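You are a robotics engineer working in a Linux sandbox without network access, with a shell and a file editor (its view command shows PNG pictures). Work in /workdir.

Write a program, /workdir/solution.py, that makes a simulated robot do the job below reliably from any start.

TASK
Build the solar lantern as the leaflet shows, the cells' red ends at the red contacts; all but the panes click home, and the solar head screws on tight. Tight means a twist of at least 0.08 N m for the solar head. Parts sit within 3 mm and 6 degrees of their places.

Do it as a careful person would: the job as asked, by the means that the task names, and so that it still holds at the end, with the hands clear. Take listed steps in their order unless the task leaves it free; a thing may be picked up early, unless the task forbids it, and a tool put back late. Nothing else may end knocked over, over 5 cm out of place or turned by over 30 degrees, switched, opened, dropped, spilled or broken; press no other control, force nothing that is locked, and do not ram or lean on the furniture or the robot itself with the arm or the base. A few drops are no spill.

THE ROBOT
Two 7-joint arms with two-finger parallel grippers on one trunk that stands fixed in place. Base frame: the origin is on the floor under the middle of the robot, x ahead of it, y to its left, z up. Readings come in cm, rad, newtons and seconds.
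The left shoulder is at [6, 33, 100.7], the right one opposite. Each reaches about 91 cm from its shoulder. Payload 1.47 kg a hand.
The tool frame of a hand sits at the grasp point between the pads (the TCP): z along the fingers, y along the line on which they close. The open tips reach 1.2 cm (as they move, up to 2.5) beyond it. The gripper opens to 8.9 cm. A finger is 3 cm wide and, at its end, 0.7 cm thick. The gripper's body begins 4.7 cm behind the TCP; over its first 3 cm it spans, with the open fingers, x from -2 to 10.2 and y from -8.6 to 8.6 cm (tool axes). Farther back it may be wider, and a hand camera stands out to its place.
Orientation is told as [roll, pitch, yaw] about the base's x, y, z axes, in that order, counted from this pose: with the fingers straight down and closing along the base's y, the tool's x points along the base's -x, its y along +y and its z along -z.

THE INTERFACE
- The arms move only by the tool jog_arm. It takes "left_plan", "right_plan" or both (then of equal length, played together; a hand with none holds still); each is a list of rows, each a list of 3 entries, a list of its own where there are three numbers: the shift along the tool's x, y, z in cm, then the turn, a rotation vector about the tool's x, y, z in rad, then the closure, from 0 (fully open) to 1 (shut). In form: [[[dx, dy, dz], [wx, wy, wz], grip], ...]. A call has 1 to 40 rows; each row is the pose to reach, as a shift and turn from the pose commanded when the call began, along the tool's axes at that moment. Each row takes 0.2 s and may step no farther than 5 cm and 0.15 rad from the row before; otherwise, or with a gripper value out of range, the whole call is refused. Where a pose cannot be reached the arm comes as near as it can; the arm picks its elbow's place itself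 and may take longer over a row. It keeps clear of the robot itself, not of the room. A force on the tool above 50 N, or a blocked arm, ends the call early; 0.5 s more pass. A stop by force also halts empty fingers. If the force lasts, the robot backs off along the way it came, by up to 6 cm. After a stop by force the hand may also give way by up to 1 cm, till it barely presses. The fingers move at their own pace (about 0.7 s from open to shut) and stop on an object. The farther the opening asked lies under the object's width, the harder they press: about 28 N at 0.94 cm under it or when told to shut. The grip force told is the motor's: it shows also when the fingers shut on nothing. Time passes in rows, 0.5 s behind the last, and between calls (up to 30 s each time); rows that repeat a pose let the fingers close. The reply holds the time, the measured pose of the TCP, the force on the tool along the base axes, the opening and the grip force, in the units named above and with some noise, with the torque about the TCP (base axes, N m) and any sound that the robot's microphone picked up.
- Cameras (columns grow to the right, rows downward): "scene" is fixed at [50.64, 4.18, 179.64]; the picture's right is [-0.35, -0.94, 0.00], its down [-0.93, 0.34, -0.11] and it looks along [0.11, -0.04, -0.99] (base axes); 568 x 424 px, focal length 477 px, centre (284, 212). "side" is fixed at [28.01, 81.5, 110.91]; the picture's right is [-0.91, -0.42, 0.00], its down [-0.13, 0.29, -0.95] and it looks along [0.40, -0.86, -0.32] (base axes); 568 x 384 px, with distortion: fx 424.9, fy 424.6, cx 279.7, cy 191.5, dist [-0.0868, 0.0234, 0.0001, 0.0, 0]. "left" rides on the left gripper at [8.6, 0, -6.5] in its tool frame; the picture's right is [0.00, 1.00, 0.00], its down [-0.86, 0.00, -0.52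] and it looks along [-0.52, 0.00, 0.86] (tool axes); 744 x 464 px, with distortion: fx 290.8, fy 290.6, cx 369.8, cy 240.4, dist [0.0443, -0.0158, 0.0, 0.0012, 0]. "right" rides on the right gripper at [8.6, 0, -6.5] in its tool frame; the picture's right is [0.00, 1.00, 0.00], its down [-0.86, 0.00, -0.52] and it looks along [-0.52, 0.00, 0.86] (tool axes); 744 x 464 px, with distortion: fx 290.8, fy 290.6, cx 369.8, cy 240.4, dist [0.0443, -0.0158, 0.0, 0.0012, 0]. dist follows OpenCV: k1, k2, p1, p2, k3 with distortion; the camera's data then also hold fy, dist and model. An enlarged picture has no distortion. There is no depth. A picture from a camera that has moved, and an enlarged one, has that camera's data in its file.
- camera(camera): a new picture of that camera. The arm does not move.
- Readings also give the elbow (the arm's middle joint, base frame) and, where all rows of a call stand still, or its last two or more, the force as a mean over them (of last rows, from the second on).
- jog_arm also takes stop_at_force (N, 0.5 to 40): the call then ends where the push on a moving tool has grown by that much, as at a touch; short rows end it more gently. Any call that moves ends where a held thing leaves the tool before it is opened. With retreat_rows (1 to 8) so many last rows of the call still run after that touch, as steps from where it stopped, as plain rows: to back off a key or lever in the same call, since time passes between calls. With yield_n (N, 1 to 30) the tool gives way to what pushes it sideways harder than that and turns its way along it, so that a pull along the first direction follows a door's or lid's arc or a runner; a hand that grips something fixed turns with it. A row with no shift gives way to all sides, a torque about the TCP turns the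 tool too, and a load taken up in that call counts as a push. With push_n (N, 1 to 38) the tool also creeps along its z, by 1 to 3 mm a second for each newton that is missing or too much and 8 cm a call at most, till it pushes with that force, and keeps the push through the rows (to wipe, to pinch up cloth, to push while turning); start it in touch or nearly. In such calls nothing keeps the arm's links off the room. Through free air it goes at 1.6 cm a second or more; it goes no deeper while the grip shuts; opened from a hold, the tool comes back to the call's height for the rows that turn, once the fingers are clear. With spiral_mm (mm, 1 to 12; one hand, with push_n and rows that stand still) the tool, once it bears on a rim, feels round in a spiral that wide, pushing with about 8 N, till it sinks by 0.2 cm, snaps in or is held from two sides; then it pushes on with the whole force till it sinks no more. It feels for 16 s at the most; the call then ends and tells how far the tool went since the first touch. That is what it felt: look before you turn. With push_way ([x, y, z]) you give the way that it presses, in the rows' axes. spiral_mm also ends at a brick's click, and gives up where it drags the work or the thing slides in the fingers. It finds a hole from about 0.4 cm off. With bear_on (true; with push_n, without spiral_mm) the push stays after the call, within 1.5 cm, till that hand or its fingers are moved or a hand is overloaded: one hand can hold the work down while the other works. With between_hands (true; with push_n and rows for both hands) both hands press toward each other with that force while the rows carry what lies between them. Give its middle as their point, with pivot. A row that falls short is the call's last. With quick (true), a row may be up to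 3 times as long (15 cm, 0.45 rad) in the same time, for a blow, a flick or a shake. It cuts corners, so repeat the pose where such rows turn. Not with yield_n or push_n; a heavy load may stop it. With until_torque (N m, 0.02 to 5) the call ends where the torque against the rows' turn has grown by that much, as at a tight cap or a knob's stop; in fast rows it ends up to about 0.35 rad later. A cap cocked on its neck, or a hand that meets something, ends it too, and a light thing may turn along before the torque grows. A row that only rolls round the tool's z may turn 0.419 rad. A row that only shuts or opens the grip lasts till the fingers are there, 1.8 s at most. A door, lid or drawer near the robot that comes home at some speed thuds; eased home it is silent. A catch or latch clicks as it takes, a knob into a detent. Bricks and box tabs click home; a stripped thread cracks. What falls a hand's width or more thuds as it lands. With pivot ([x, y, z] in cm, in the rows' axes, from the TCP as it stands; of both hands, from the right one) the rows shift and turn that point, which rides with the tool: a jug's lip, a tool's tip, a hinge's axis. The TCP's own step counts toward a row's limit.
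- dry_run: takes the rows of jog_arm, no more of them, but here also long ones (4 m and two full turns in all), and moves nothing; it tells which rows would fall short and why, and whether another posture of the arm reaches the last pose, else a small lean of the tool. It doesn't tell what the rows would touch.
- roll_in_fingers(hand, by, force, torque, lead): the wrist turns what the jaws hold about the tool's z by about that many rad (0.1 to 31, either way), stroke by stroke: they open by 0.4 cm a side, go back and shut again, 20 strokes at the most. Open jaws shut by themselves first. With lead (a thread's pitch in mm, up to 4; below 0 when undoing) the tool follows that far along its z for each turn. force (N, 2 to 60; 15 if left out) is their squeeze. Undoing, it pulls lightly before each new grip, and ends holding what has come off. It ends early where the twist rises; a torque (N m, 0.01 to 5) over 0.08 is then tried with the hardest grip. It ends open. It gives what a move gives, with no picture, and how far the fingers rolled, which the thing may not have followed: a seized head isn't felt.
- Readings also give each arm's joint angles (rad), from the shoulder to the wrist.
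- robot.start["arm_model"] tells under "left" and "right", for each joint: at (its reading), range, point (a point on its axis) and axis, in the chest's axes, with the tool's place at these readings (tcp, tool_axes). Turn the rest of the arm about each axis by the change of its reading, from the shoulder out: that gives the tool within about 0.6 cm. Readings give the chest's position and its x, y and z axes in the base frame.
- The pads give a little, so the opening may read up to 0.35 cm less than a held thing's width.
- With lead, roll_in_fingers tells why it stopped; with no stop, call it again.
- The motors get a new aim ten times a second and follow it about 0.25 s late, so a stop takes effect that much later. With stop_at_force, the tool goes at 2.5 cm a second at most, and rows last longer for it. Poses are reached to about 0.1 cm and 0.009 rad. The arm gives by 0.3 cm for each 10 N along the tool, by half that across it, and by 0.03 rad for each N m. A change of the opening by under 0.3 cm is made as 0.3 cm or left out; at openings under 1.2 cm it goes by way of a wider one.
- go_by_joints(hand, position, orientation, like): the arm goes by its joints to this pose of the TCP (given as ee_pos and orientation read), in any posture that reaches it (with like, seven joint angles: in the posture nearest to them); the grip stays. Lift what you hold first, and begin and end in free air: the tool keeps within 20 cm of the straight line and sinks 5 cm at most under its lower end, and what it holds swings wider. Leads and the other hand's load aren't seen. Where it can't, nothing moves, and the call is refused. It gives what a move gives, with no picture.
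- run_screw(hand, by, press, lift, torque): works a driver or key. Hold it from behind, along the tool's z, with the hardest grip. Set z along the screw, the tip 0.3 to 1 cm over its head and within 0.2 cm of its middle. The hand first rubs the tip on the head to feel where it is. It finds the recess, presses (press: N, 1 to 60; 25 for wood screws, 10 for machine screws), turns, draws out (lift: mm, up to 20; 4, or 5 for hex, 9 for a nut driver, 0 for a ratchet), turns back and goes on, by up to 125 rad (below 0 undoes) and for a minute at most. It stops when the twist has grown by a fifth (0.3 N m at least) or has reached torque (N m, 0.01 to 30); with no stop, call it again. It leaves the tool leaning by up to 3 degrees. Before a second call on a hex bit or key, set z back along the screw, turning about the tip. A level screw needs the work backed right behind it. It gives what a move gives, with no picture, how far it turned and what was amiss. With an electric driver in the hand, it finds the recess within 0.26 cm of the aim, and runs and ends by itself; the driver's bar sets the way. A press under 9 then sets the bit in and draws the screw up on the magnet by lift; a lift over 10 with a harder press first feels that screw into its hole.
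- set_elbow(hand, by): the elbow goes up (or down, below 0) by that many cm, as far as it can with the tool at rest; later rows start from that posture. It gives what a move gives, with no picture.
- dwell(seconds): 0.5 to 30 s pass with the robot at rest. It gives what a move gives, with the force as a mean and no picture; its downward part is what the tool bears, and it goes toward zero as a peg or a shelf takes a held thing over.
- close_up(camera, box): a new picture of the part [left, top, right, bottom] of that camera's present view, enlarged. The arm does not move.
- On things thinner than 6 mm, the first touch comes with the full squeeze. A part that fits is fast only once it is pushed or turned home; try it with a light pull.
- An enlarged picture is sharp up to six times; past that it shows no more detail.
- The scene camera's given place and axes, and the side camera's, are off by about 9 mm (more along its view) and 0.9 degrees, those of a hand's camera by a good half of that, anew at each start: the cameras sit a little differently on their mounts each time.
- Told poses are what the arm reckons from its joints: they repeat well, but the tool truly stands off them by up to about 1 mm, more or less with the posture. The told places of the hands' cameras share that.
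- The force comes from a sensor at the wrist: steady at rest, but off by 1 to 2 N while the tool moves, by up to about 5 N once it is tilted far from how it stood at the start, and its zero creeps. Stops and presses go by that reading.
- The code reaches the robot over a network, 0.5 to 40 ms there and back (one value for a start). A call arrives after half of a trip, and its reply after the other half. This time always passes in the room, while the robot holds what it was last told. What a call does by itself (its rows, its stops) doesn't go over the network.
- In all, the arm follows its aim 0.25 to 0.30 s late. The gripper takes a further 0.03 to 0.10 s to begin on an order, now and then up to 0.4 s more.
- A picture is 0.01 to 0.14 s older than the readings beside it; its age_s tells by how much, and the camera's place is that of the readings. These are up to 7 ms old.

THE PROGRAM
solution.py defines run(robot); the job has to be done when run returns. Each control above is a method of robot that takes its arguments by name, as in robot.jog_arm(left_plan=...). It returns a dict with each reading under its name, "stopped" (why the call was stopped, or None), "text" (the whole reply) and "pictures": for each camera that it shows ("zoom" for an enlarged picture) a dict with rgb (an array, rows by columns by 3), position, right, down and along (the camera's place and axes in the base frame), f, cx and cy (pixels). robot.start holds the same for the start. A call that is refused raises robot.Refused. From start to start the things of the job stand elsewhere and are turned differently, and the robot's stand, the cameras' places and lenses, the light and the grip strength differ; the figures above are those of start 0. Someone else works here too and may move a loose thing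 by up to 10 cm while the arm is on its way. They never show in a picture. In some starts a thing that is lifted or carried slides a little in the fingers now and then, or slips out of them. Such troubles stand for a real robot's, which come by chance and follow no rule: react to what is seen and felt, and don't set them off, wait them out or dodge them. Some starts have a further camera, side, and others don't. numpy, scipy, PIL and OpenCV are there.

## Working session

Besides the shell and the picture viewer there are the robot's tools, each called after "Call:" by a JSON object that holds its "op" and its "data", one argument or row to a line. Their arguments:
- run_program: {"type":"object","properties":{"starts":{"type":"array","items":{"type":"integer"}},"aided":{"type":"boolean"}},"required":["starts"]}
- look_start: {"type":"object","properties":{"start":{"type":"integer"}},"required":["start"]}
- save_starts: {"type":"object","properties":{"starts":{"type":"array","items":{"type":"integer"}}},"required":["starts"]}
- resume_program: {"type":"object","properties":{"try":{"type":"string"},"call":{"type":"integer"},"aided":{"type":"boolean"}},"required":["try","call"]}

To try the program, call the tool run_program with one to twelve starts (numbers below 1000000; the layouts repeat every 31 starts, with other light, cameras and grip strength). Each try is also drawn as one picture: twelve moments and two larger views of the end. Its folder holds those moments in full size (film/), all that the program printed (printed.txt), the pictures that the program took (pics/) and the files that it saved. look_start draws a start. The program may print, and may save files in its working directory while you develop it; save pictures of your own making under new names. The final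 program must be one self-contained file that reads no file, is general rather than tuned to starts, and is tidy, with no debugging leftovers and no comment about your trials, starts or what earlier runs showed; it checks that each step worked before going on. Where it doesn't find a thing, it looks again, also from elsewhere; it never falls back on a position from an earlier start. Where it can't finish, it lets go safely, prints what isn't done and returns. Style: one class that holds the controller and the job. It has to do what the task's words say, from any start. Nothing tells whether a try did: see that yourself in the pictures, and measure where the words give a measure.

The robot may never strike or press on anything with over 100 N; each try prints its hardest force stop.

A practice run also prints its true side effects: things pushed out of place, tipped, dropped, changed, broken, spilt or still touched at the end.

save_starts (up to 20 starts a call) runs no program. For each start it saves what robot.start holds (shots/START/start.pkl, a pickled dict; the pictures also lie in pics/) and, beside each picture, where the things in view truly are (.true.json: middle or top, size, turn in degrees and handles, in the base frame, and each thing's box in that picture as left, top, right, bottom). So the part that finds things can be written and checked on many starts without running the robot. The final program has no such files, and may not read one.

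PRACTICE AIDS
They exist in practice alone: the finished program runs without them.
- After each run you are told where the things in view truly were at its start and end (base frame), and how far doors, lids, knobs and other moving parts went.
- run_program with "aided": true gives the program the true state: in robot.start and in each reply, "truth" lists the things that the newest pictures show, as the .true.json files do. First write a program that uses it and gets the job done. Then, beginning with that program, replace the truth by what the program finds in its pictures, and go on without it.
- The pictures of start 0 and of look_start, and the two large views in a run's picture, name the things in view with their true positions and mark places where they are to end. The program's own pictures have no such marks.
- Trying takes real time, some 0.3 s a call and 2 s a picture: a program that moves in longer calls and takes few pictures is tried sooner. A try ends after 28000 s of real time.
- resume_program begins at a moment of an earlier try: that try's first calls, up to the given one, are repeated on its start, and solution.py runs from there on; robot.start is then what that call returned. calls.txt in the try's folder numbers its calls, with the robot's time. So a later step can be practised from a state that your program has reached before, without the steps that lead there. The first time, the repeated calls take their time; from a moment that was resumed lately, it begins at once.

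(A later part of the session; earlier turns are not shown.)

Call:
{"op": "run_program", "data": {
  "starts": [31,32,33,34,35,36,37,38,39,40,41,42],
  "aided": true
}}

```text
start 31: the program ran to its end; ended at 39 s after 24 calls; force stops 0; side effects: none; picture: runs/011_start31/film.png
truly, at the start (base frame, cm): lantern base middle [79.0, -4.8, 75.8], turned 166.0 degrees; lantern pane middle [69.2, -22.8, 79.6], turned -2.0 degrees; lantern pane middle [69.0, -27.2, 79.6], turned -2.0 degrees; lantern pane middle [68.9, -31.6, 79.6], turned -2.0 degrees; lantern pane middle [68.7, -36.0, 79.6], turned -2.0 degrees; rechargeable cell middle [68.7, 20.9, 75.2], turned -86.0 degrees; rechargeable cell middle [72.9, 21.2, 75.2], turned -86.0 degrees; battery cover middle [64.4, 8.8, 74.9], turned -57.0 degrees; electric candle middle [80.0, -19.0, 75.7], turned 23.0 degrees; corner post middle [55.4, -11.8, 80.6], turned -88.0 degrees; corner post middle [55.6, -16.6, 80.6], turned -88.0 degrees; corner post middle [55.7, -21.4, 80.6], turned -88.0 degrees; corner post middle [55.9, -26.2, 80.6], turned -88.0 degrees; lantern roof middle [75.7, 34.8, 77.0], turned -89.0 degrees; solar head middle [58.3, 39.4, 75.1], turned 155.0 degrees; post holder middle [55.7, -19.0, 75.1], turned -88.0 degrees
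truly, at the end (base frame, cm): lantern base middle [79.0, -4.8, 75.8], turned 166.0 degrees; lantern pane middle [69.2, -22.8, 79.6], turned -2.0 degrees; lantern pane middle [69.0, -27.2, 79.6], turned -2.0 degrees; lantern pane middle [68.9, -31.6, 79.6], turned -2.0 degrees; lantern pane middle [68.7, -36.0, 79.6], turned -2.0 degrees; rechargeable cell middle [68.7, 20.9, 75.2], turned -86.0 degrees; rechargeable cell middle [72.9, 21.2, 75.2], turned -86.0 degrees; battery cover middle [64.4, 8.8, 74.9], turned -57.0 degrees; electric candle middle [80.0, -19.0, 75.7], turned 23.0 degrees; corner post middle [55.4, -11.8, 80.6], turned -88.0 degrees; corner post middle [55.6, -16.6, 80.6], turned -88.0 degrees; corner post middle [55.7, -21.4, 80.6], turned -88.0 degrees; corner post middle [55.9, -26.2, 80.6], turned -88.0 degrees; lantern roof middle [75.7, 34.8, 77.0], turned -89.0 degrees; solar head middle [58.3, 39.4, 75.1], turned 155.0 degrees; post holder middle [55.7, -19.0, 75.1], turned -88.0 degrees
left 0.0 [ 74.546  -2.494 102.422] [ 0.381 -0.197 -0.903] [ 65.136   2.379 124.733]
left 0.2 [ 73.484   3.623 102.272] [ 0.098 -0.527 -0.844] [ 71.06   16.637 123.125]
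left 0.2 [ 68.938  -5.156 102.272] [ 0.487  0.224 -0.844] [ 56.911 -10.688 123.125]
skip left 0.5 0.35 0.5
skip left 0.5 -0.35 -0.5
right 0.0 [ 74.321  -6.607 102.422] [ 0.4    0.155 -0.903] [ 64.436 -10.426 124.733]
right 0.1 [ 71.501  -2.398 102.3  ] [ 0.384 -0.305 -0.871] [ 62.009   5.13  123.825]
right 0.1 [ 75.064 -11.62  102.3  ] [ 0.08   0.484 -0.871] [ 73.097 -23.574 123.825]
skip right 0.5 0.35 0.5
skip right 0.5 -0.35 -0.5

start 32: the program ran to its end; ended at 39 s after 24 calls; force stops 0; side effects: none; picture: runs/011_start32/film.png
truly, at the start (base frame, cm): lantern base middle [68.5, 2.8, 75.8], turned -153.0 degrees; lantern pane middle [63.6, -23.9, 79.6], turned -7.0 degrees; lantern pane middle [63.0, -28.2, 79.6], turned -7.0 degrees; lantern pane middle [62.5, -32.6, 79.6], turned -7.0 degrees; lantern pane middle [62.0, -37.0, 79.6], turned -7.0 degrees; rechargeable cell middle [56.2, 21.7, 75.2], turned -113.0 degrees; rechargeable cell middle [60.0, 20.0, 75.2], turned -113.0 degrees; battery cover middle [53.7, 5.0, 74.9], turned 92.0 degrees; electric candle middle [70.2, -15.8, 75.7], turned -18.0 degrees; corner post middle [50.5, -12.7, 80.6], turned -94.0 degrees; corner post middle [50.2, -17.5, 80.6], turned -94.0 degrees; corner post middle [49.9, -22.3, 80.6], turned -94.0 degrees; corner post middle [49.6, -27.1, 80.6], turned -94.0 degrees; lantern roof middle [73.0, 23.0, 77.0], turned 71.0 degrees; solar head middle [59.0, 37.3, 75.1], turned 74.0 degrees; post holder middle [50.0, -19.9, 75.1], turned -94.0 degrees
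truly, at the end (base frame, cm): lantern base middle [68.5, 2.8, 75.8], turned -153.0 degrees; lantern pane middle [63.6, -23.9, 79.6], turned -7.0 degrees; lantern pane middle [63.0, -28.2, 79.6], turned -7.0 degrees; lantern pane middle [62.5, -32.6, 79.6], turned -7.0 degrees; lantern pane middle [62.0, -37.0, 79.6], turned -7.0 degrees; rechargeable cell middle [56.2, 21.7, 75.2], turned -113.0 degrees; rechargeable cell middle [60.0, 20.0, 75.2], turned -113.0 degrees; battery cover middle [53.7, 5.0, 74.9], turned 92.0 degrees; electric candle middle [70.2, -15.8, 75.7], turned -18.0 degrees; corner post middle [50.5, -12.7, 80.6], turned -94.0 degrees; corner post middle [50.2, -17.5, 80.6], turned -94.0 degrees; corner post middle [49.9, -22.3, 80.6], turned -94.0 degrees; corner post middle [49.6, -27.1, 80.6], turned -94.0 degrees; lantern roof middle [73.0, 23.0, 77.0], turned 71.0 degrees; solar head middle [59.0, 37.3, 75.1], turned 74.0 degrees; post holder middle [50.0, -19.9, 75.1], turned -94.0 degrees
left 0.0 [ 63.984   4.982 102.422] [ 0.386 -0.187 -0.903] [ 54.443   9.593 124.733]
left 0.0 [ 67.507   8.77  102.349] [-0.038 -0.451 -0.892] [ 68.437  19.918 124.37 ]
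left 0.0 [ 63.206  -0.131 102.349] [ 0.33   0.31  -0.892] [ 55.05   -7.788 124.37 ]
skip left 0.5 0.35 0.5
skip left 0.5 -0.35 -0.5
right 0.0 [ 64.148   0.307 102.422] [ 0.372  0.213 -0.903] [ 54.953  -4.96  124.733]
right 0.0 [ 63.013   5.354 102.349] [ 0.351 -0.286 -0.892] [ 54.342  12.421 124.37 ]
right 0.0 [ 67.927  -3.225 102.349] [-0.069  0.448 -0.892] [ 69.636 -14.28  124.37 ]
skip right 0.5 0.35 0.5
skip right 0.5 -0.35 -0.5

start 33: the program ran to its end; ended at 38 s after 24 calls; force stops 0; side effects: none; picture: runs/011_start33/film.png
truly, at the start (base frame, cm): lantern base middle [69.4, -10.1, 75.8], turned -92.0 degrees; lantern pane middle [68.7, -31.6, 79.6], turned 34.0 degrees; lantern pane middle [71.2, -35.2, 79.6], turned 34.0 degrees; lantern pane middle [73.7, -38.8, 79.6], turned 34.0 degrees; lantern pane middle [76.2, -42.4, 79.6], turned 34.0 degrees; rechargeable cell middle [55.6, 5.4, 75.2], turned -80.0 degrees; rechargeable cell middle [59.7, 6.2, 75.2], turned -80.0 degrees; battery cover middle [56.0, -5.4, 74.9], turned 141.0 degrees; electric candle middle [83.1, -13.2, 75.7], turned 156.0 degrees; corner post middle [55.9, -28.8, 80.6], turned -88.0 degrees; corner post middle [56.1, -33.6, 80.6], turned -88.0 degrees; corner post middle [56.3, -38.4, 80.6], turned -88.0 degrees; corner post middle [56.5, -43.2, 80.6], turned -88.0 degrees; lantern roof middle [72.1, 7.6, 77.0], turned 9.0 degrees; solar head middle [60.5, 21.9, 75.1], turned 0.0 degrees; cell rest middle [57.7, 5.8, 74.4], turned -80.0 degrees
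truly, at the end (base frame, cm): lantern base middle [69.4, -10.1, 75.8], turned -92.0 degrees; lantern pane middle [68.7, -31.6, 79.6], turned 34.0 degrees; lantern pane middle [71.2, -35.2, 79.6], turned 34.0 degrees; lantern pane middle [73.7, -38.8, 79.6], turned 34.0 degrees; lantern pane middle [76.2, -42.4, 79.6], turned 34.0 degrees; rechargeable cell middle [55.6, 5.4, 75.2], turned -80.0 degrees; rechargeable cell middle [59.7, 6.2, 75.2], turned -80.0 degrees; battery cover middle [56.0, -5.4, 74.9], turned 141.0 degrees; electric candle middle [83.1, -13.2, 75.7], turned 156.0 degrees; corner post middle [55.9, -28.8, 80.6], turned -88.0 degrees; corner post middle [56.1, -33.6, 80.6], turned -88.0 degrees; corner post middle [56.3, -38.4, 80.6], turned -88.0 degrees; corner post middle [56.5, -43.2, 80.6], turned -88.0 degrees; lantern roof middle [72.1, 7.6, 77.0], turned 9.0 degrees; solar head middle [60.5, 21.9, 75.1], turned 0.0 degrees; post holder middle [56.2, -36.0, 75.1], turned -88.0 degrees
left 0.0 [ 65.252  -7.28  102.422] [ 0.355 -0.241 -0.903] [ 56.488  -1.323 124.733]
left 0.1 [ 67.11   -2.566 102.3  ] [-0.032 -0.489 -0.871] [ 67.901   9.523 123.825]
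left 0.1 [ 61.552 -10.742 102.3  ] [ 0.443  0.21  -0.871] [ 50.602 -15.925 123.825]
skip left 0.5 0.35 0.5
skip left 0.5 -0.35 -0.5
right 0.0 [ 64.682 -11.804 102.422] [ 0.403  0.146 -0.903] [ 54.716 -15.404 124.733]
right 0.0 [ 64.437  -6.637 102.349] [ 0.296 -0.342 -0.892] [ 57.116   1.821 124.37 ]
right 0.0 [ 67.795 -15.935 102.349] [ 0.009  0.453 -0.892] [ 67.569 -27.12  124.37 ]
skip right 0.5 0.35 0.5
skip right 0.5 -0.35 -0.5

start 34: the program ran to its end; ended at 39 s after 24 calls; force stops 0; side effects: none; picture: runs/011_start34/film.png
truly, at the start (base frame, cm): lantern base middle [71.9, -3.4, 75.8], turned -128.0 degrees; lantern pane middle [72.2, -23.3, 79.6], turned -15.0 degrees; lantern pane middle [71.0, -27.5, 79.6], turned -15.0 degrees; lantern pane middle [69.9, -31.8, 79.6], turned -15.0 degrees; lantern pane middle [68.8, -36.0, 79.6], turned -15.0 degrees; rechargeable cell middle [52.6, 14.5, 75.2], turned -76.0 degrees; rechargeable cell middle [56.7, 15.5, 75.2], turned -76.0 degrees; battery cover middle [54.3, 4.5, 74.9], turned -93.0 degrees; electric candle middle [56.9, -9.1, 75.7], turned -99.0 degrees; corner post middle [51.4, -22.5, 80.6], turned -84.0 degrees; corner post middle [51.9, -27.3, 80.6], turned -84.0 degrees; corner post middle [52.4, -32.1, 80.6], turned -84.0 degrees; corner post middle [52.9, -36.8, 80.6], turned -84.0 degrees; lantern roof middle [71.6, 14.7, 77.0], turned 19.0 degrees; solar head middle [60.5, 35.0, 75.1], turned 47.0 degrees; cell rest middle [54.6, 15.0, 74.4], turned -76.0 degrees
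truly, at the end (base frame, cm): lantern base middle [71.9, -3.4, 75.8], turned -128.0 degrees; lantern pane middle [72.2, -23.3, 79.6], turned -15.0 degrees; lantern pane middle [71.0, -27.5, 79.6], turned -15.0 degrees; lantern pane middle [69.9, -31.8, 79.6], turned -15.0 degrees; lantern pane middle [68.8, -36.0, 79.6], turned -15.0 degrees; rechargeable cell middle [52.6, 14.5, 75.2], turned -76.0 degrees; rechargeable cell middle [56.7, 15.5, 75.2], turned -76.0 degrees; battery cover middle [54.3, 4.5, 74.9], turned -93.0 degrees; electric candle middle [56.9, -9.1, 75.7], turned -99.0 degrees; corner post middle [51.4, -22.5, 80.6], turned -84.0 degrees; corner post middle [51.9, -27.3, 80.6], turned -84.0 degrees; corner post middle [52.4, -32.1, 80.6], turned -84.0 degrees; corner post middle [52.9, -36.8, 80.6], turned -84.0 degrees; lantern roof middle [71.6, 14.7, 77.0], turned 19.0 degrees; solar head middle [60.5, 35.0, 75.1], turned 47.0 degrees; post holder middle [52.1, -29.7, 75.1], turned -84.0 degrees
left 0.0 [ 67.509  -0.975 102.422] [ 0.376 -0.207 -0.903] [ 58.234   4.149 124.733]
left 0.1 [ 68.925   3.89  102.3  ] [ 0.013 -0.49  -0.871] [ 68.597  16.001 123.825]
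left 0.1 [ 64.145  -4.763 102.3  ] [ 0.422  0.25  -0.871] [ 53.72  -10.934 123.825]
skip left 0.5 0.35 0.5
skip left 0.5 -0.35 -0.5
right 0.0 [ 67.324  -5.455 102.422] [ 0.391  0.176 -0.903] [ 57.658  -9.797 124.733]
right 0.0 [ 66.69   -0.322 102.349] [ 0.321 -0.319 -0.892] [ 58.751   7.56  124.37 ]
right 0.0 [ 70.74   -9.34  102.349] [-0.025  0.452 -0.892] [ 71.359 -20.509 124.37 ]
skip right 0.5 0.35 0.5
skip right 0.5 -0.35 -0.5

start 35: the program ran to its end; ended at 42 s after 24 calls; force stops 0; side effects: none; picture: runs/011_start35/film.png
truly, at the start (base frame, cm): lantern base middle [65.9, 5.1, 75.8], turned -136.0 degrees; lantern pane middle [64.5, -15.8, 79.6], turned -1.0 degrees; lantern pane middle [64.4, -20.2, 79.6], turned -1.0 degrees; lantern pane middle [64.3, -24.6, 79.6], turned -1.0 degrees; lantern pane middle [64.2, -29.0, 79.6], turned -1.0 degrees; rechargeable cell middle [44.9, 12.6, 75.2], turned -88.0 degrees; rechargeable cell middle [49.1, 12.7, 75.2], turned -88.0 degrees; battery cover middle [46.4, -5.9, 74.9], turned -20.0 degrees; electric candle middle [47.2, 24.1, 75.7], turned -116.0 degrees; corner post middle [53.9, -26.6, 80.6], turned -98.0 degrees; corner post middle [53.3, -31.3, 80.6], turned -98.0 degrees; corner post middle [52.6, -36.1, 80.6], turned -98.0 degrees; corner post middle [52.0, -40.8, 80.6], turned -98.0 degrees; lantern roof middle [61.6, 22.9, 77.0], turned 95.0 degrees; solar head middle [49.2, 35.8, 75.1], turned -165.0 degrees; cell rest middle [47.0, 12.6, 74.4], turned -88.0 degrees
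truly, at the end (base frame, cm): lantern base middle [65.9, 5.1, 75.8], turned -136.0 degrees; lantern pane middle [64.5, -15.8, 79.6], turned -1.0 degrees; lantern pane middle [64.4, -20.2, 79.6], turned -1.0 degrees; lantern pane middle [64.3, -24.6, 79.6], turned -1.0 degrees; lantern pane middle [64.2, -29.0, 79.6], turned -1.0 degrees; rechargeable cell middle [44.9, 12.6, 75.2], turned -88.0 degrees; rechargeable cell middle [49.1, 12.7, 75.2], turned -88.0 degrees; battery cover middle [46.4, -5.9, 74.9], turned -20.0 degrees; electric candle middle [47.2, 24.1, 75.7], turned -116.0 degrees; corner post middle [53.9, -26.6, 80.6], turned -98.0 degrees; corner post middle [53.3, -31.3, 80.6], turned -98.0 degrees; corner post middle [52.6, -36.1, 80.6], turned -98.0 degrees; corner post middle [52.0, -40.8, 80.6], turned -98.0 degrees; lantern roof middle [61.6, 22.9, 77.0], turned 95.0 degrees; solar head middle [49.2, 35.8, 75.1], turned -165.0 degrees; post holder middle [52.9, -33.7, 75.1], turned -98.0 degrees
left 0.0 [ 61.353   7.218 102.422] [ 0.389 -0.181 -0.903] [ 51.747  11.692 124.733]
left 0.0 [ 64.822  11.055 102.349] [-0.031 -0.452 -0.892] [ 65.594  22.215 124.37 ]
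left 0.0 [ 60.648   2.094 102.349] [ 0.326  0.315 -0.892] [ 52.602  -5.678 124.37 ]
skip left 0.5 0.35 0.5
skip left 0.5 -0.35 -0.5
right 0.0 [ 61.668   2.408 102.422] [ 0.362  0.23  -0.903] [ 52.726  -3.279 124.733]
right 0.0 [ 60.301   7.397 102.349] [ 0.364 -0.27  -0.892] [ 51.311  14.055 124.37 ]
right 0.0 [ 65.607  -0.945 102.349] [-0.09   0.444 -0.892] [ 67.826 -11.909 124.37 ]
skip right 0.5 0.35 0.5
skip right 0.5 -0.35 -0.5

start 36: the program ran to its end; ended at 40 s after 24 calls; force stops 0; side effects: none; picture: runs/011_start36/film.png
truly, at the start (base frame, cm): lantern base middle [73.0, -7.4, 75.8], turned -119.0 degrees; lantern pane middle [71.2, -21.2, 79.6], turned -10.0 degrees; lantern pane middle [70.4, -25.5, 79.6], turned -10.0 degrees; lantern pane middle [69.7, -29.9, 79.6], turned -10.0 degrees; lantern pane middle [68.9, -34.2, 79.6], turned -10.0 degrees; rechargeable cell middle [57.5, 14.0, 75.2], turned -88.0 degrees; rechargeable cell middle [61.7, 14.2, 75.2], turned -88.0 degrees; battery cover middle [57.5, 1.1, 74.9], turned 33.0 degrees; electric candle middle [78.4, 8.8, 75.7], turned -25.0 degrees; corner post middle [57.3, -18.0, 80.6], turned -90.0 degrees; corner post middle [57.3, -22.8, 80.6], turned -90.0 degrees; corner post middle [57.3, -27.6, 80.6], turned -90.0 degrees; corner post middle [57.3, -32.4, 80.6], turned -90.0 degrees; lantern roof middle [75.5, 25.4, 77.0], turned -13.0 degrees; solar head middle [63.8, 24.3, 75.1], turned 177.0 degrees; post holder middle [57.3, -25.2, 75.1], turned -90.0 degrees
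truly, at the end (base frame, cm): lantern base middle [73.0, -7.4, 75.8], turned -119.0 degrees; lantern pane middle [71.2, -21.2, 79.6], turned -10.0 degrees; lantern pane middle [70.4, -25.5, 79.6], turned -10.0 degrees; lantern pane middle [69.7, -29.9, 79.6], turned -10.0 degrees; lantern pane middle [68.9, -34.2, 79.6], turned -10.0 degrees; rechargeable cell middle [57.5, 14.0, 75.2], turned -88.0 degrees; rechargeable cell middle [61.7, 14.2, 75.2], turned -88.0 degrees; battery cover middle [57.5, 1.1, 74.9], turned 33.0 degrees; electric candle middle [78.4, 8.8, 75.7], turned -25.0 degrees; corner post middle [57.3, -18.0, 80.6], turned -90.0 degrees; corner post middle [57.3, -22.8, 80.6], turned -90.0 degrees; corner post middle [57.3, -27.6, 80.6], turned -90.0 degrees; corner post middle [57.3, -32.4, 80.6], turned -90.0 degrees; lantern roof middle [75.5, 25.4, 77.0], turned -13.0 degrees; solar head middle [63.8, 24.3, 75.1], turned 177.0 degrees; post holder middle [57.3, -25.2, 75.1], turned -90.0 degrees
left 0.0 [ 68.705  -4.81  102.422] [ 0.367 -0.222 -0.903] [ 59.63    0.662 124.733]
left 0.1 [ 70.303  -0.002 102.3  ] [-0.005 -0.49  -0.871] [ 70.436  12.112 123.825]
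left 0.1 [ 65.199  -8.468 102.3  ] [ 0.431  0.234 -0.871] [ 54.547 -14.239 123.825]
skip left 0.5 0.35 0.5
skip left 0.5 -0.35 -0.5
right 0.0 [ 68.314  -9.19  102.422] [ 0.401  0.153 -0.903] [ 58.416 -12.972 124.733]
right 0.0 [ 67.974  -4.029 102.349] [ 0.303 -0.337 -0.892] [ 60.499   4.294 124.37 ]
right 0.0 [ 71.503 -13.264 102.349] [ 0.001  0.453 -0.892] [ 71.482 -24.45  124.37 ]
skip right 0.5 0.35 0.5
skip right 0.5 -0.35 -0.5

start 37: the program ran to its end; ended at 40 s after 24 calls; force stops 0; side effects: none; picture: runs/011_start37/film.png
truly, at the start (base frame, cm): lantern base middle [65.2, -7.7, 75.8], turned -4.0 degrees; lantern pane middle [66.2, -22.9, 79.6], turned 11.0 degrees; lantern pane middle [67.1, -27.2, 79.6], turned 11.0 degrees; lantern pane middle [67.9, -31.5, 79.6], turned 11.0 degrees; lantern pane middle [68.7, -35.9, 79.6], turned 11.0 degrees; rechargeable cell middle [50.3, 18.8, 75.2], turned -85.0 degrees; rechargeable cell middle [54.5, 19.1, 75.2], turned -85.0 degrees; battery cover middle [47.0, 5.0, 74.9], turned -77.0 degrees; electric candle middle [65.7, 14.2, 75.7], turned -95.0 degrees; corner post middle [46.3, -19.5, 80.6], turned -74.0 degrees; corner post middle [47.6, -24.2, 80.6], turned -74.0 degrees; corner post middle [48.9, -28.8, 80.6], turned -74.0 degrees; corner post middle [50.3, -33.4, 80.6], turned -74.0 degrees; lantern roof middle [68.2, 29.8, 77.0], turned 73.0 degrees; solar head middle [49.2, 31.8, 75.1], turned 111.0 degrees; post holder middle [48.3, -26.5, 75.1], turned -74.0 degrees
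truly, at the end (base frame, cm): lantern base middle [65.2, -7.7, 75.8], turned -4.0 degrees; lantern pane middle [66.2, -22.9, 79.6], turned 11.0 degrees; lantern pane middle [67.1, -27.2, 79.6], turned 11.0 degrees; lantern pane middle [67.9, -31.5, 79.6], turned 11.0 degrees; lantern pane middle [68.7, -35.9, 79.6], turned 11.0 degrees; rechargeable cell middle [50.3, 18.8, 75.2], turned -85.0 degrees; rechargeable cell middle [54.5, 19.1, 75.2], turned -85.0 degrees; battery cover middle [47.0, 5.0, 74.9], turned -77.0 degrees; electric candle middle [65.7, 14.2, 75.7], turned -95.0 degrees; corner post middle [46.3, -19.5, 80.6], turned -74.0 degrees; corner post middle [47.6, -24.2, 80.6], turned -74.0 degrees; corner post middle [48.9, -28.8, 80.6], turned -74.0 degrees; corner post middle [50.3, -33.4, 80.6], turned -74.0 degrees; lantern roof middle [68.2, 29.8, 77.0], turned 73.0 degrees; solar head middle [49.2, 31.8, 75.1], turned 111.0 degrees; post holder middle [48.3, -26.5, 75.1], turned -74.0 degrees
left 0.0 [ 61.067  -4.858 102.422] [ 0.354 -0.243 -0.903] [ 52.335   1.145 124.733]
left 0.0 [ 65.123  -1.649 102.349] [-0.106 -0.44  -0.892] [ 67.733   9.229 124.37 ]
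left 0.0 [ 59.522  -9.795 102.349] [ 0.373  0.256 -0.892] [ 50.3   -16.127 124.37 ]
skip left 0.5 0.35 0.5
skip left 0.5 -0.35 -0.5
right 0.0 [ 60.588  -9.671 102.422] [ 0.394  0.169 -0.903] [ 50.844 -13.835 124.733]
right 0.0 [ 60.047  -4.527 102.349] [ 0.316 -0.325 -0.892] [ 52.254   3.499 124.37 ]
right 0.0 [ 63.932 -13.617 102.349] [-0.017  0.453 -0.892] [ 64.346 -24.796 124.37 ]
skip right 0.5 0.35 0.5
skip right 0.5 -0.35 -0.5

start 38: the program ran to its end; ended at 40 s after 24 calls; force stops 0; side effects: none; picture: runs/011_start38/film.png
truly, at the start (base frame, cm): lantern base middle [67.5, -7.0, 75.8], turned -7.0 degrees; lantern pane middle [66.6, -20.9, 79.6], turned -1.0 degrees; lantern pane middle [66.6, -25.3, 79.6], turned -1.0 degrees; lantern pane middle [66.5, -29.7, 79.6], turned -1.0 degrees; lantern pane middle [66.4, -34.1, 79.6], turned -1.0 degrees; rechargeable cell middle [44.5, 17.6, 75.2], turned -76.0 degrees; rechargeable cell middle [48.6, 18.6, 75.2], turned -76.0 degrees; battery cover middle [47.8, -3.3, 74.9], turned 118.0 degrees; electric candle middle [54.9, 12.5, 75.7], turned 67.0 degrees; corner post middle [46.3, -24.3, 80.6], turned -52.0 degrees; corner post middle [49.3, -28.1, 80.6], turned -52.0 degrees; corner post middle [52.3, -31.9, 80.6], turned -52.0 degrees; corner post middle [55.2, -35.6, 80.6], turned -52.0 degrees; lantern roof middle [68.0, 22.1, 77.0], turned 105.0 degrees; solar head middle [63.1, 9.3, 75.1], turned -161.0 degrees; post holder middle [50.8, -30.0, 75.1], turned -52.0 degrees
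truly, at the end (base frame, cm): lantern base middle [67.5, -7.0, 75.8], turned -7.0 degrees; lantern pane middle [66.6, -20.9, 79.6], turned -1.0 degrees; lantern pane middle [66.6, -25.3, 79.6], turned -1.0 degrees; lantern pane middle [66.5, -29.7, 79.6], turned -1.0 degrees; lantern pane middle [66.4, -34.1, 79.6], turned -1.0 degrees; rechargeable cell middle [44.5, 17.6, 75.2], turned -76.0 degrees; rechargeable cell middle [48.6, 18.6, 75.2], turned -76.0 degrees; battery cover middle [47.8, -3.3, 74.9], turned 118.0 degrees; electric candle middle [54.9, 12.5, 75.7], turned 67.0 degrees; corner post middle [46.3, -24.3, 80.6], turned -52.0 degrees; corner post middle [49.3, -28.1, 80.6], turned -52.0 degrees; corner post middle [52.3, -31.9, 80.6], turned -52.0 degrees; corner post middle [55.2, -35.6, 80.6], turned -52.0 degrees; lantern roof middle [68.0, 22.1, 77.0], turned 105.0 degrees; solar head middle [63.1, 9.3, 75.1], turned -161.0 degrees; post holder middle [50.8, -30.0, 75.1], turned -52.0 degrees
left 0.0 [ 63.295  -4.265 102.422] [ 0.36  -0.234 -0.903] [ 54.412   1.512 124.733]
left 0.0 [ 67.268  -0.953 102.349] [-0.094 -0.443 -0.892] [ 69.598   9.989 124.37 ]
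left 0.0 [ 61.878  -9.24  102.349] [ 0.367  0.266 -0.892] [ 52.821 -15.806 124.37 ]
skip left 0.5 0.35 0.5
skip left 0.5 -0.35 -0.5
right 0.0 [ 62.88   -8.953 102.422] [ 0.395  0.167 -0.903] [ 53.12  -13.079 124.733]
right 0.0 [ 62.359  -3.807 102.349] [ 0.314 -0.326 -0.892] [ 54.597   4.249 124.37 ]
right 0.0 [ 66.209 -12.912 102.349] [-0.015  0.453 -0.892] [ 66.579 -24.093 124.37 ]
skip right 0.5 0.35 0.5
skip right 0.5 -0.35 -0.5

start 39: the program ran to its end; ended at 40 s after 24 calls; force stops 0; side effects: none; picture: runs/011_start39/film.png
truly, at the start (base frame, cm): lantern base middle [58.5, -1.7, 75.8], turned -93.0 degrees; lantern pane middle [58.1, -20.7, 79.6], turned 1.0 degrees; lantern pane middle [58.2, -25.1, 79.6], turned 1.0 degrees; lantern pane middle [58.2, -29.5, 79.6], turned 1.0 degrees; lantern pane middle [58.3, -33.9, 79.6], turned 1.0 degrees; rechargeable cell middle [45.5, 19.6, 75.2], turned -107.0 degrees; rechargeable cell middle [49.5, 18.4, 75.2], turned -107.0 degrees; battery cover middle [45.2, -2.2, 74.9], turned 65.0 degrees; electric candle middle [58.1, -13.8, 75.7], turned 9.0 degrees; corner post middle [46.5, -16.5, 80.6], turned -89.0 degrees; corner post middle [46.6, -21.3, 80.6], turned -89.0 degrees; corner post middle [46.6, -26.1, 80.6], turned -89.0 degrees; corner post middle [46.7, -30.9, 80.6], turned -89.0 degrees; lantern roof middle [69.7, 15.3, 77.0], turned 94.0 degrees; solar head middle [57.7, 30.2, 75.1], turned 175.0 degrees; cell rest middle [47.5, 19.0, 74.4], turned -107.0 degrees
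truly, at the end (base frame, cm): lantern base middle [58.5, -1.7, 75.8], turned -93.0 degrees; lantern pane middle [58.1, -20.7, 79.6], turned 1.0 degrees; lantern pane middle [58.2, -25.1, 79.6], turned 1.0 degrees; lantern pane middle [58.2, -29.5, 79.6], turned 1.0 degrees; lantern pane middle [58.3, -33.9, 79.6], turned 1.0 degrees; rechargeable cell middle [45.5, 19.6, 75.2], turned -107.0 degrees; rechargeable cell middle [49.5, 18.4, 75.2], turned -107.0 degrees; battery cover middle [45.2, -2.2, 74.9], turned 65.0 degrees; electric candle middle [58.1, -13.8, 75.7], turned 9.0 degrees; corner post middle [46.5, -16.5, 80.6], turned -89.0 degrees; corner post middle [46.6, -21.3, 80.6], turned -89.0 degrees; corner post middle [46.6, -26.1, 80.6], turned -89.0 degrees; corner post middle [46.7, -30.9, 80.6], turned -89.0 degrees; lantern roof middle [69.7, 15.3, 77.0], turned 94.0 degrees; solar head middle [57.7, 30.2, 75.1], turned 175.0 degrees; post holder middle [46.6, -23.7, 75.1], turned -89.0 degrees
left 0.0 [ 54.316   1.066 102.422] [ 0.358 -0.237 -0.903] [ 45.475   6.909 124.733]
left 0.0 [ 58.313   4.349 102.349] [-0.098 -0.442 -0.892] [ 60.723  15.273 124.37 ]
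left 0.0 [ 52.862  -3.898 102.349] [ 0.369  0.263 -0.892] [ 43.757 -10.398 124.37 ]
skip left 0.5 0.35 0.5
skip left 0.5 -0.35 -0.5
right 0.0 [ 54.192  -4.269 102.422] [ 0.368  0.22  -0.903] [ 45.09   -9.695 124.733]
right 0.0 [ 52.97    0.758 102.349] [ 0.356 -0.28  -0.892] [ 44.176   7.672 124.37 ]
right 0.0 [ 58.032  -7.734 102.349] [-0.077  0.446 -0.892] [ 59.933 -18.758 124.37 ]
skip right 0.5 0.35 0.5
skip right 0.5 -0.35 -0.5

start 40: the program ran to its end; ended at 41 s after 24 calls; force stops 0; side effects: none; picture: runs/011_start40/film.png
truly, at the start (base frame, cm): lantern base middle [67.9, 7.9, 75.8], turned -25.0 degrees; lantern pane middle [62.5, -19.6, 79.6], turned -1.0 degrees; lantern pane middle [62.4, -24.0, 79.6], turned -1.0 degrees; lantern pane middle [62.3, -28.4, 79.6], turned -1.0 degrees; lantern pane middle [62.2, -32.8, 79.6], turned -1.0 degrees; rechargeable cell middle [49.7, 12.0, 75.2], turned -86.0 degrees; rechargeable cell middle [53.9, 12.3, 75.2], turned -86.0 degrees; battery cover middle [50.9, -5.2, 74.9], turned -77.0 degrees; electric candle middle [61.6, -9.3, 75.7], turned 69.0 degrees; corner post middle [51.3, -22.2, 80.6], turned -92.0 degrees; corner post middle [51.2, -26.9, 80.6], turned -92.0 degrees; corner post middle [51.0, -31.7, 80.6], turned -92.0 degrees; corner post middle [50.9, -36.5, 80.6], turned -92.0 degrees; lantern roof middle [69.0, 35.3, 77.0], turned -13.0 degrees; solar head middle [51.5, 22.8, 75.1], turned 119.0 degrees; post holder middle [51.1, -29.3, 75.1], turned -92.0 degrees
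truly, at the end (base frame, cm): lantern base middle [67.9, 7.9, 75.8], turned -25.0 degrees; lantern pane middle [62.5, -19.6, 79.6], turned -1.0 degrees; lantern pane middle [62.4, -24.0, 79.6], turned -1.0 degrees; lantern pane middle [62.3, -28.4, 79.6], turned -1.0 degrees; lantern pane middle [62.2, -32.8, 79.6], turned -1.0 degrees; rechargeable cell middle [49.7, 12.0, 75.2], turned -86.0 degrees; rechargeable cell middle [53.9, 12.3, 75.2], turned -86.0 degrees; battery cover middle [50.9, -5.2, 74.9], turned -77.0 degrees; electric candle middle [61.6, -9.3, 75.7], turned 69.0 degrees; corner post middle [51.3, -22.2, 80.6], turned -92.0 degrees; corner post middle [51.2, -26.9, 80.6], turned -92.0 degrees; corner post middle [51.0, -31.7, 80.6], turned -92.0 degrees; corner post middle [50.9, -36.5, 80.6], turned -92.0 degrees; lantern roof middle [69.0, 35.3, 77.0], turned -13.0 degrees; solar head middle [51.5, 22.8, 75.1], turned 119.0 degrees; post holder middle [51.1, -29.3, 75.1], turned -92.0 degrees
left 0.0 [ 63.252   9.785 102.422] [ 0.398 -0.161 -0.903] [ 53.432  13.767 124.733]
left 0.0 [ 66.522  13.793 102.349] [-0.008 -0.453 -0.892] [ 66.727  24.978 124.37 ]
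left 0.0 [ 62.807   4.631 102.349] [ 0.309  0.331 -0.892] [ 55.165  -3.538 124.37 ]
skip left 0.5 0.35 0.5
skip left 0.5 -0.35 -0.5
right 0.0 [ 63.715   5.135 102.422] [ 0.358  0.237 -0.903] [ 54.874  -0.707 124.733]
right 0.1 [ 60.061   8.645 102.3  ] [ 0.441 -0.216 -0.871] [ 49.18   13.972 123.825]
right 0.1 [ 65.511   0.397 102.3  ] [-0.026  0.49  -0.871] [ 66.143 -11.701 123.825]
skip right 0.5 0.35 0.5
skip right 0.5 -0.35 -0.5

start 41: the program ran to its end; ended at 41 s after 24 calls; force stops 0; side effects: none; picture: runs/011_start41/film.png
truly, at the start (base frame, cm): lantern base middle [61.7, -6.3, 75.8], turned 79.0 degrees; lantern pane middle [62.2, -24.0, 79.6], turned -9.0 degrees; lantern pane middle [61.5, -28.3, 79.6], turned -9.0 degrees; lantern pane middle [60.8, -32.7, 79.6], turned -9.0 degrees; lantern pane middle [60.2, -37.0, 79.6], turned -9.0 degrees; rechargeable cell middle [44.3, 16.0, 75.2], turned -81.0 degrees; rechargeable cell middle [48.5, 16.6, 75.2], turned -81.0 degrees; battery cover middle [45.1, 5.7, 74.9], turned 167.0 degrees; electric candle middle [44.9, -9.6, 75.7], turned -18.0 degrees; corner post middle [47.3, -18.4, 80.6], turned -91.0 degrees; corner post middle [47.2, -23.2, 80.6], turned -91.0 degrees; corner post middle [47.1, -28.0, 80.6], turned -91.0 degrees; corner post middle [47.1, -32.8, 80.6], turned -91.0 degrees; lantern roof middle [64.1, 15.3, 77.0], turned -26.0 degrees; solar head middle [64.1, 29.1, 75.1], turned -93.0 degrees; cell rest middle [46.4, 16.3, 74.4], turned -81.0 degrees
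truly, at the end (base frame, cm): lantern base middle [61.7, -6.3, 75.8], turned 79.0 degrees; lantern pane middle [62.2, -24.0, 79.6], turned -9.0 degrees; lantern pane middle [61.5, -28.3, 79.6], turned -9.0 degrees; lantern pane middle [60.8, -32.7, 79.6], turned -9.0 degrees; lantern pane middle [60.2, -37.0, 79.6], turned -9.0 degrees; rechargeable cell middle [44.3, 16.0, 75.2], turned -81.0 degrees; rechargeable cell middle [48.5, 16.6, 75.2], turned -81.0 degrees; battery cover middle [45.1, 5.7, 74.9], turned 167.0 degrees; electric candle middle [44.9, -9.6, 75.7], turned -18.0 degrees; corner post middle [47.3, -18.4, 80.6], turned -91.0 degrees; corner post middle [47.2, -23.2, 80.6], turned -91.0 degrees; corner post middle [47.1, -28.0, 80.6], turned -91.0 degrees; corner post middle [47.1, -32.8, 80.6], turned -91.0 degrees; lantern roof middle [64.1, 15.3, 77.0], turned -26.0 degrees; solar head middle [64.1, 29.1, 75.1], turned -93.0 degrees; post holder middle [47.2, -25.6, 75.1], turned -91.0 degrees
left 0.0 [ 57.602  -3.408 102.422] [ 0.351 -0.247 -0.903] [ 48.943   2.701 124.733]
left 0.0 [ 61.697  -0.248 102.349] [-0.111 -0.439 -0.892] [ 64.438  10.597 124.37 ]
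left 0.0 [ 55.997  -8.326 102.349] [ 0.376  0.252 -0.892] [ 46.699 -14.545 124.37 ]
skip left 0.5 0.35 0.5
skip left 0.5 -0.35 -0.5
right 0.0 [ 57.177  -8.468 102.422] [ 0.387  0.185 -0.903] [ 47.621 -13.049 124.733]
right 0.0 [ 56.415  -3.352 102.349] [ 0.329 -0.311 -0.892] [ 48.283   4.33  124.37 ]
right 0.0 [ 60.688 -12.267 102.349] [-0.036  0.451 -0.892] [ 61.584 -23.417 124.37 ]
skip right 0.5 0.35 0.5
skip right 0.5 -0.35 -0.5

start 42: the program ran to its end; ended at 41 s after 24 calls; force stops 0; side effects: none; picture: runs/011_start42/film.png
truly, at the start (base frame, cm): lantern base middle [54.9, 0.8, 75.8], turned 55.0 degrees; lantern pane middle [59.3, -19.9, 79.6], turned -5.0 degrees; lantern pane middle [58.9, -24.2, 79.6], turned -5.0 degrees; lantern pane middle [58.5, -28.6, 79.6], turned -5.0 degrees; lantern pane middle [58.2, -33.0, 79.6], turned -5.0 degrees; rechargeable cell middle [37.9, 12.3, 75.2], turned -91.0 degrees; rechargeable cell middle [42.1, 12.2, 75.2], turned -91.0 degrees; battery cover middle [40.7, -0.8, 74.9], turned -89.0 degrees; electric candle middle [38.7, -10.0, 75.7], turned -97.0 degrees; corner post middle [42.9, -24.7, 80.6], turned -119.0 degrees; corner post middle [40.6, -28.9, 80.6], turned -119.0 degrees; corner post middle [38.2, -33.1, 80.6], turned -119.0 degrees; corner post middle [35.9, -37.3, 80.6], turned -119.0 degrees; lantern roof middle [57.8, 24.7, 77.0], turned -115.0 degrees; solar head middle [41.5, 25.6, 75.1], turned -18.0 degrees; leaflet middle [78.9, 6.4, 87.3], turned -92.0 degrees
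truly, at the end (base frame, cm): lantern base middle [54.9, 0.8, 75.8], turned 55.0 degrees; lantern pane middle [59.3, -19.9, 79.6], turned -5.0 degrees; lantern pane middle [58.9, -24.2, 79.6], turned -5.0 degrees; lantern pane middle [58.5, -28.6, 79.6], turned -5.0 degrees; lantern pane middle [58.2, -33.0, 79.6], turned -5.0 degrees; rechargeable cell middle [37.9, 12.3, 75.2], turned -91.0 degrees; rechargeable cell middle [42.1, 12.2, 75.2], turned -91.0 degrees; battery cover middle [40.7, -0.8, 74.9], turned -89.0 degrees; electric candle middle [38.7, -10.0, 75.7], turned -97.0 degrees; corner post middle [42.9, -24.7, 80.6], turned -119.0 degrees; corner post middle [40.6, -28.9, 80.6], turned -119.0 degrees; corner post middle [38.2, -33.1, 80.6], turned -119.0 degrees; corner post middle [35.9, -37.3, 80.6], turned -119.0 degrees; lantern roof middle [57.8, 24.7, 77.0], turned -115.0 degrees; solar head middle [41.5, 25.6, 75.1], turned -18.0 degrees; post holder middle [39.4, -31.0, 75.1], turned -119.0 degrees
left 0.0 [ 50.711   3.559 102.422] [ 0.358 -0.236 -0.903] [ 41.861   9.386 124.733]
left 0.0 [ 54.702   6.849 102.349] [-0.097 -0.442 -0.892] [ 57.094  17.777 124.37 ]
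left 0.0 [ 49.265  -1.408 102.349] [ 0.368  0.264 -0.892] [ 40.171  -7.923 124.37 ]
skip left 0.5 0.35 0.5
skip left 0.5 -0.35 -0.5
right 0.0 [ 50.774  -2.052 102.422] [ 0.353  0.244 -0.903] [ 42.057  -8.077 124.733]
right 0.0 [ 49.217   2.881 102.349] [ 0.374 -0.255 -0.892] [ 39.979   9.19  124.37 ]
right 0.0 [ 54.838  -5.251 102.349] [-0.107  0.44  -0.892] [ 57.475 -16.123 124.37 ]
skip right 0.5 0.35 0.5
skip right 0.5 -0.35 -0.5
```

```bash
cd /workdir; cat runs/011_start31/printed.txt runs/013_start33/printed.txt | cut -c1-250
```

```text
left 0.0 [ 74.546  -2.494 102.422] [ 0.381 -0.197 -0.903] [ 65.136   2.379 124.733]
left 0.2 [ 73.484   3.623 102.272] [ 0.098 -0.527 -0.844] [ 71.06   16.637 123.125]
left 0.2 [ 68.938  -5.156 102.272] [ 0.487  0.224 -0.844] [ 56.911 -10.688 123.125]
skip left 0.5 0.35 0.5
skip left 0.5 -0.35 -0.5
right 0.0 [ 74.321  -6.607 102.422] [ 0.4    0.155 -0.903] [ 64.436 -10.426 124.733]
right 0.1 [ 71.501  -2.398 102.3  ] [ 0.384 -0.305 -0.871] [ 62.009   5.13  123.825]
right 0.1 [ 75.064 -11.62  102.3  ] [ 0.08   0.484 -0.871] [ 73.097 -23.574 123.825]
skip right 0.5 0.35 0.5
skip right 0.5 -0.35 -0.5cat: runs/013_start33/printed.txt: No such file or directory
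```

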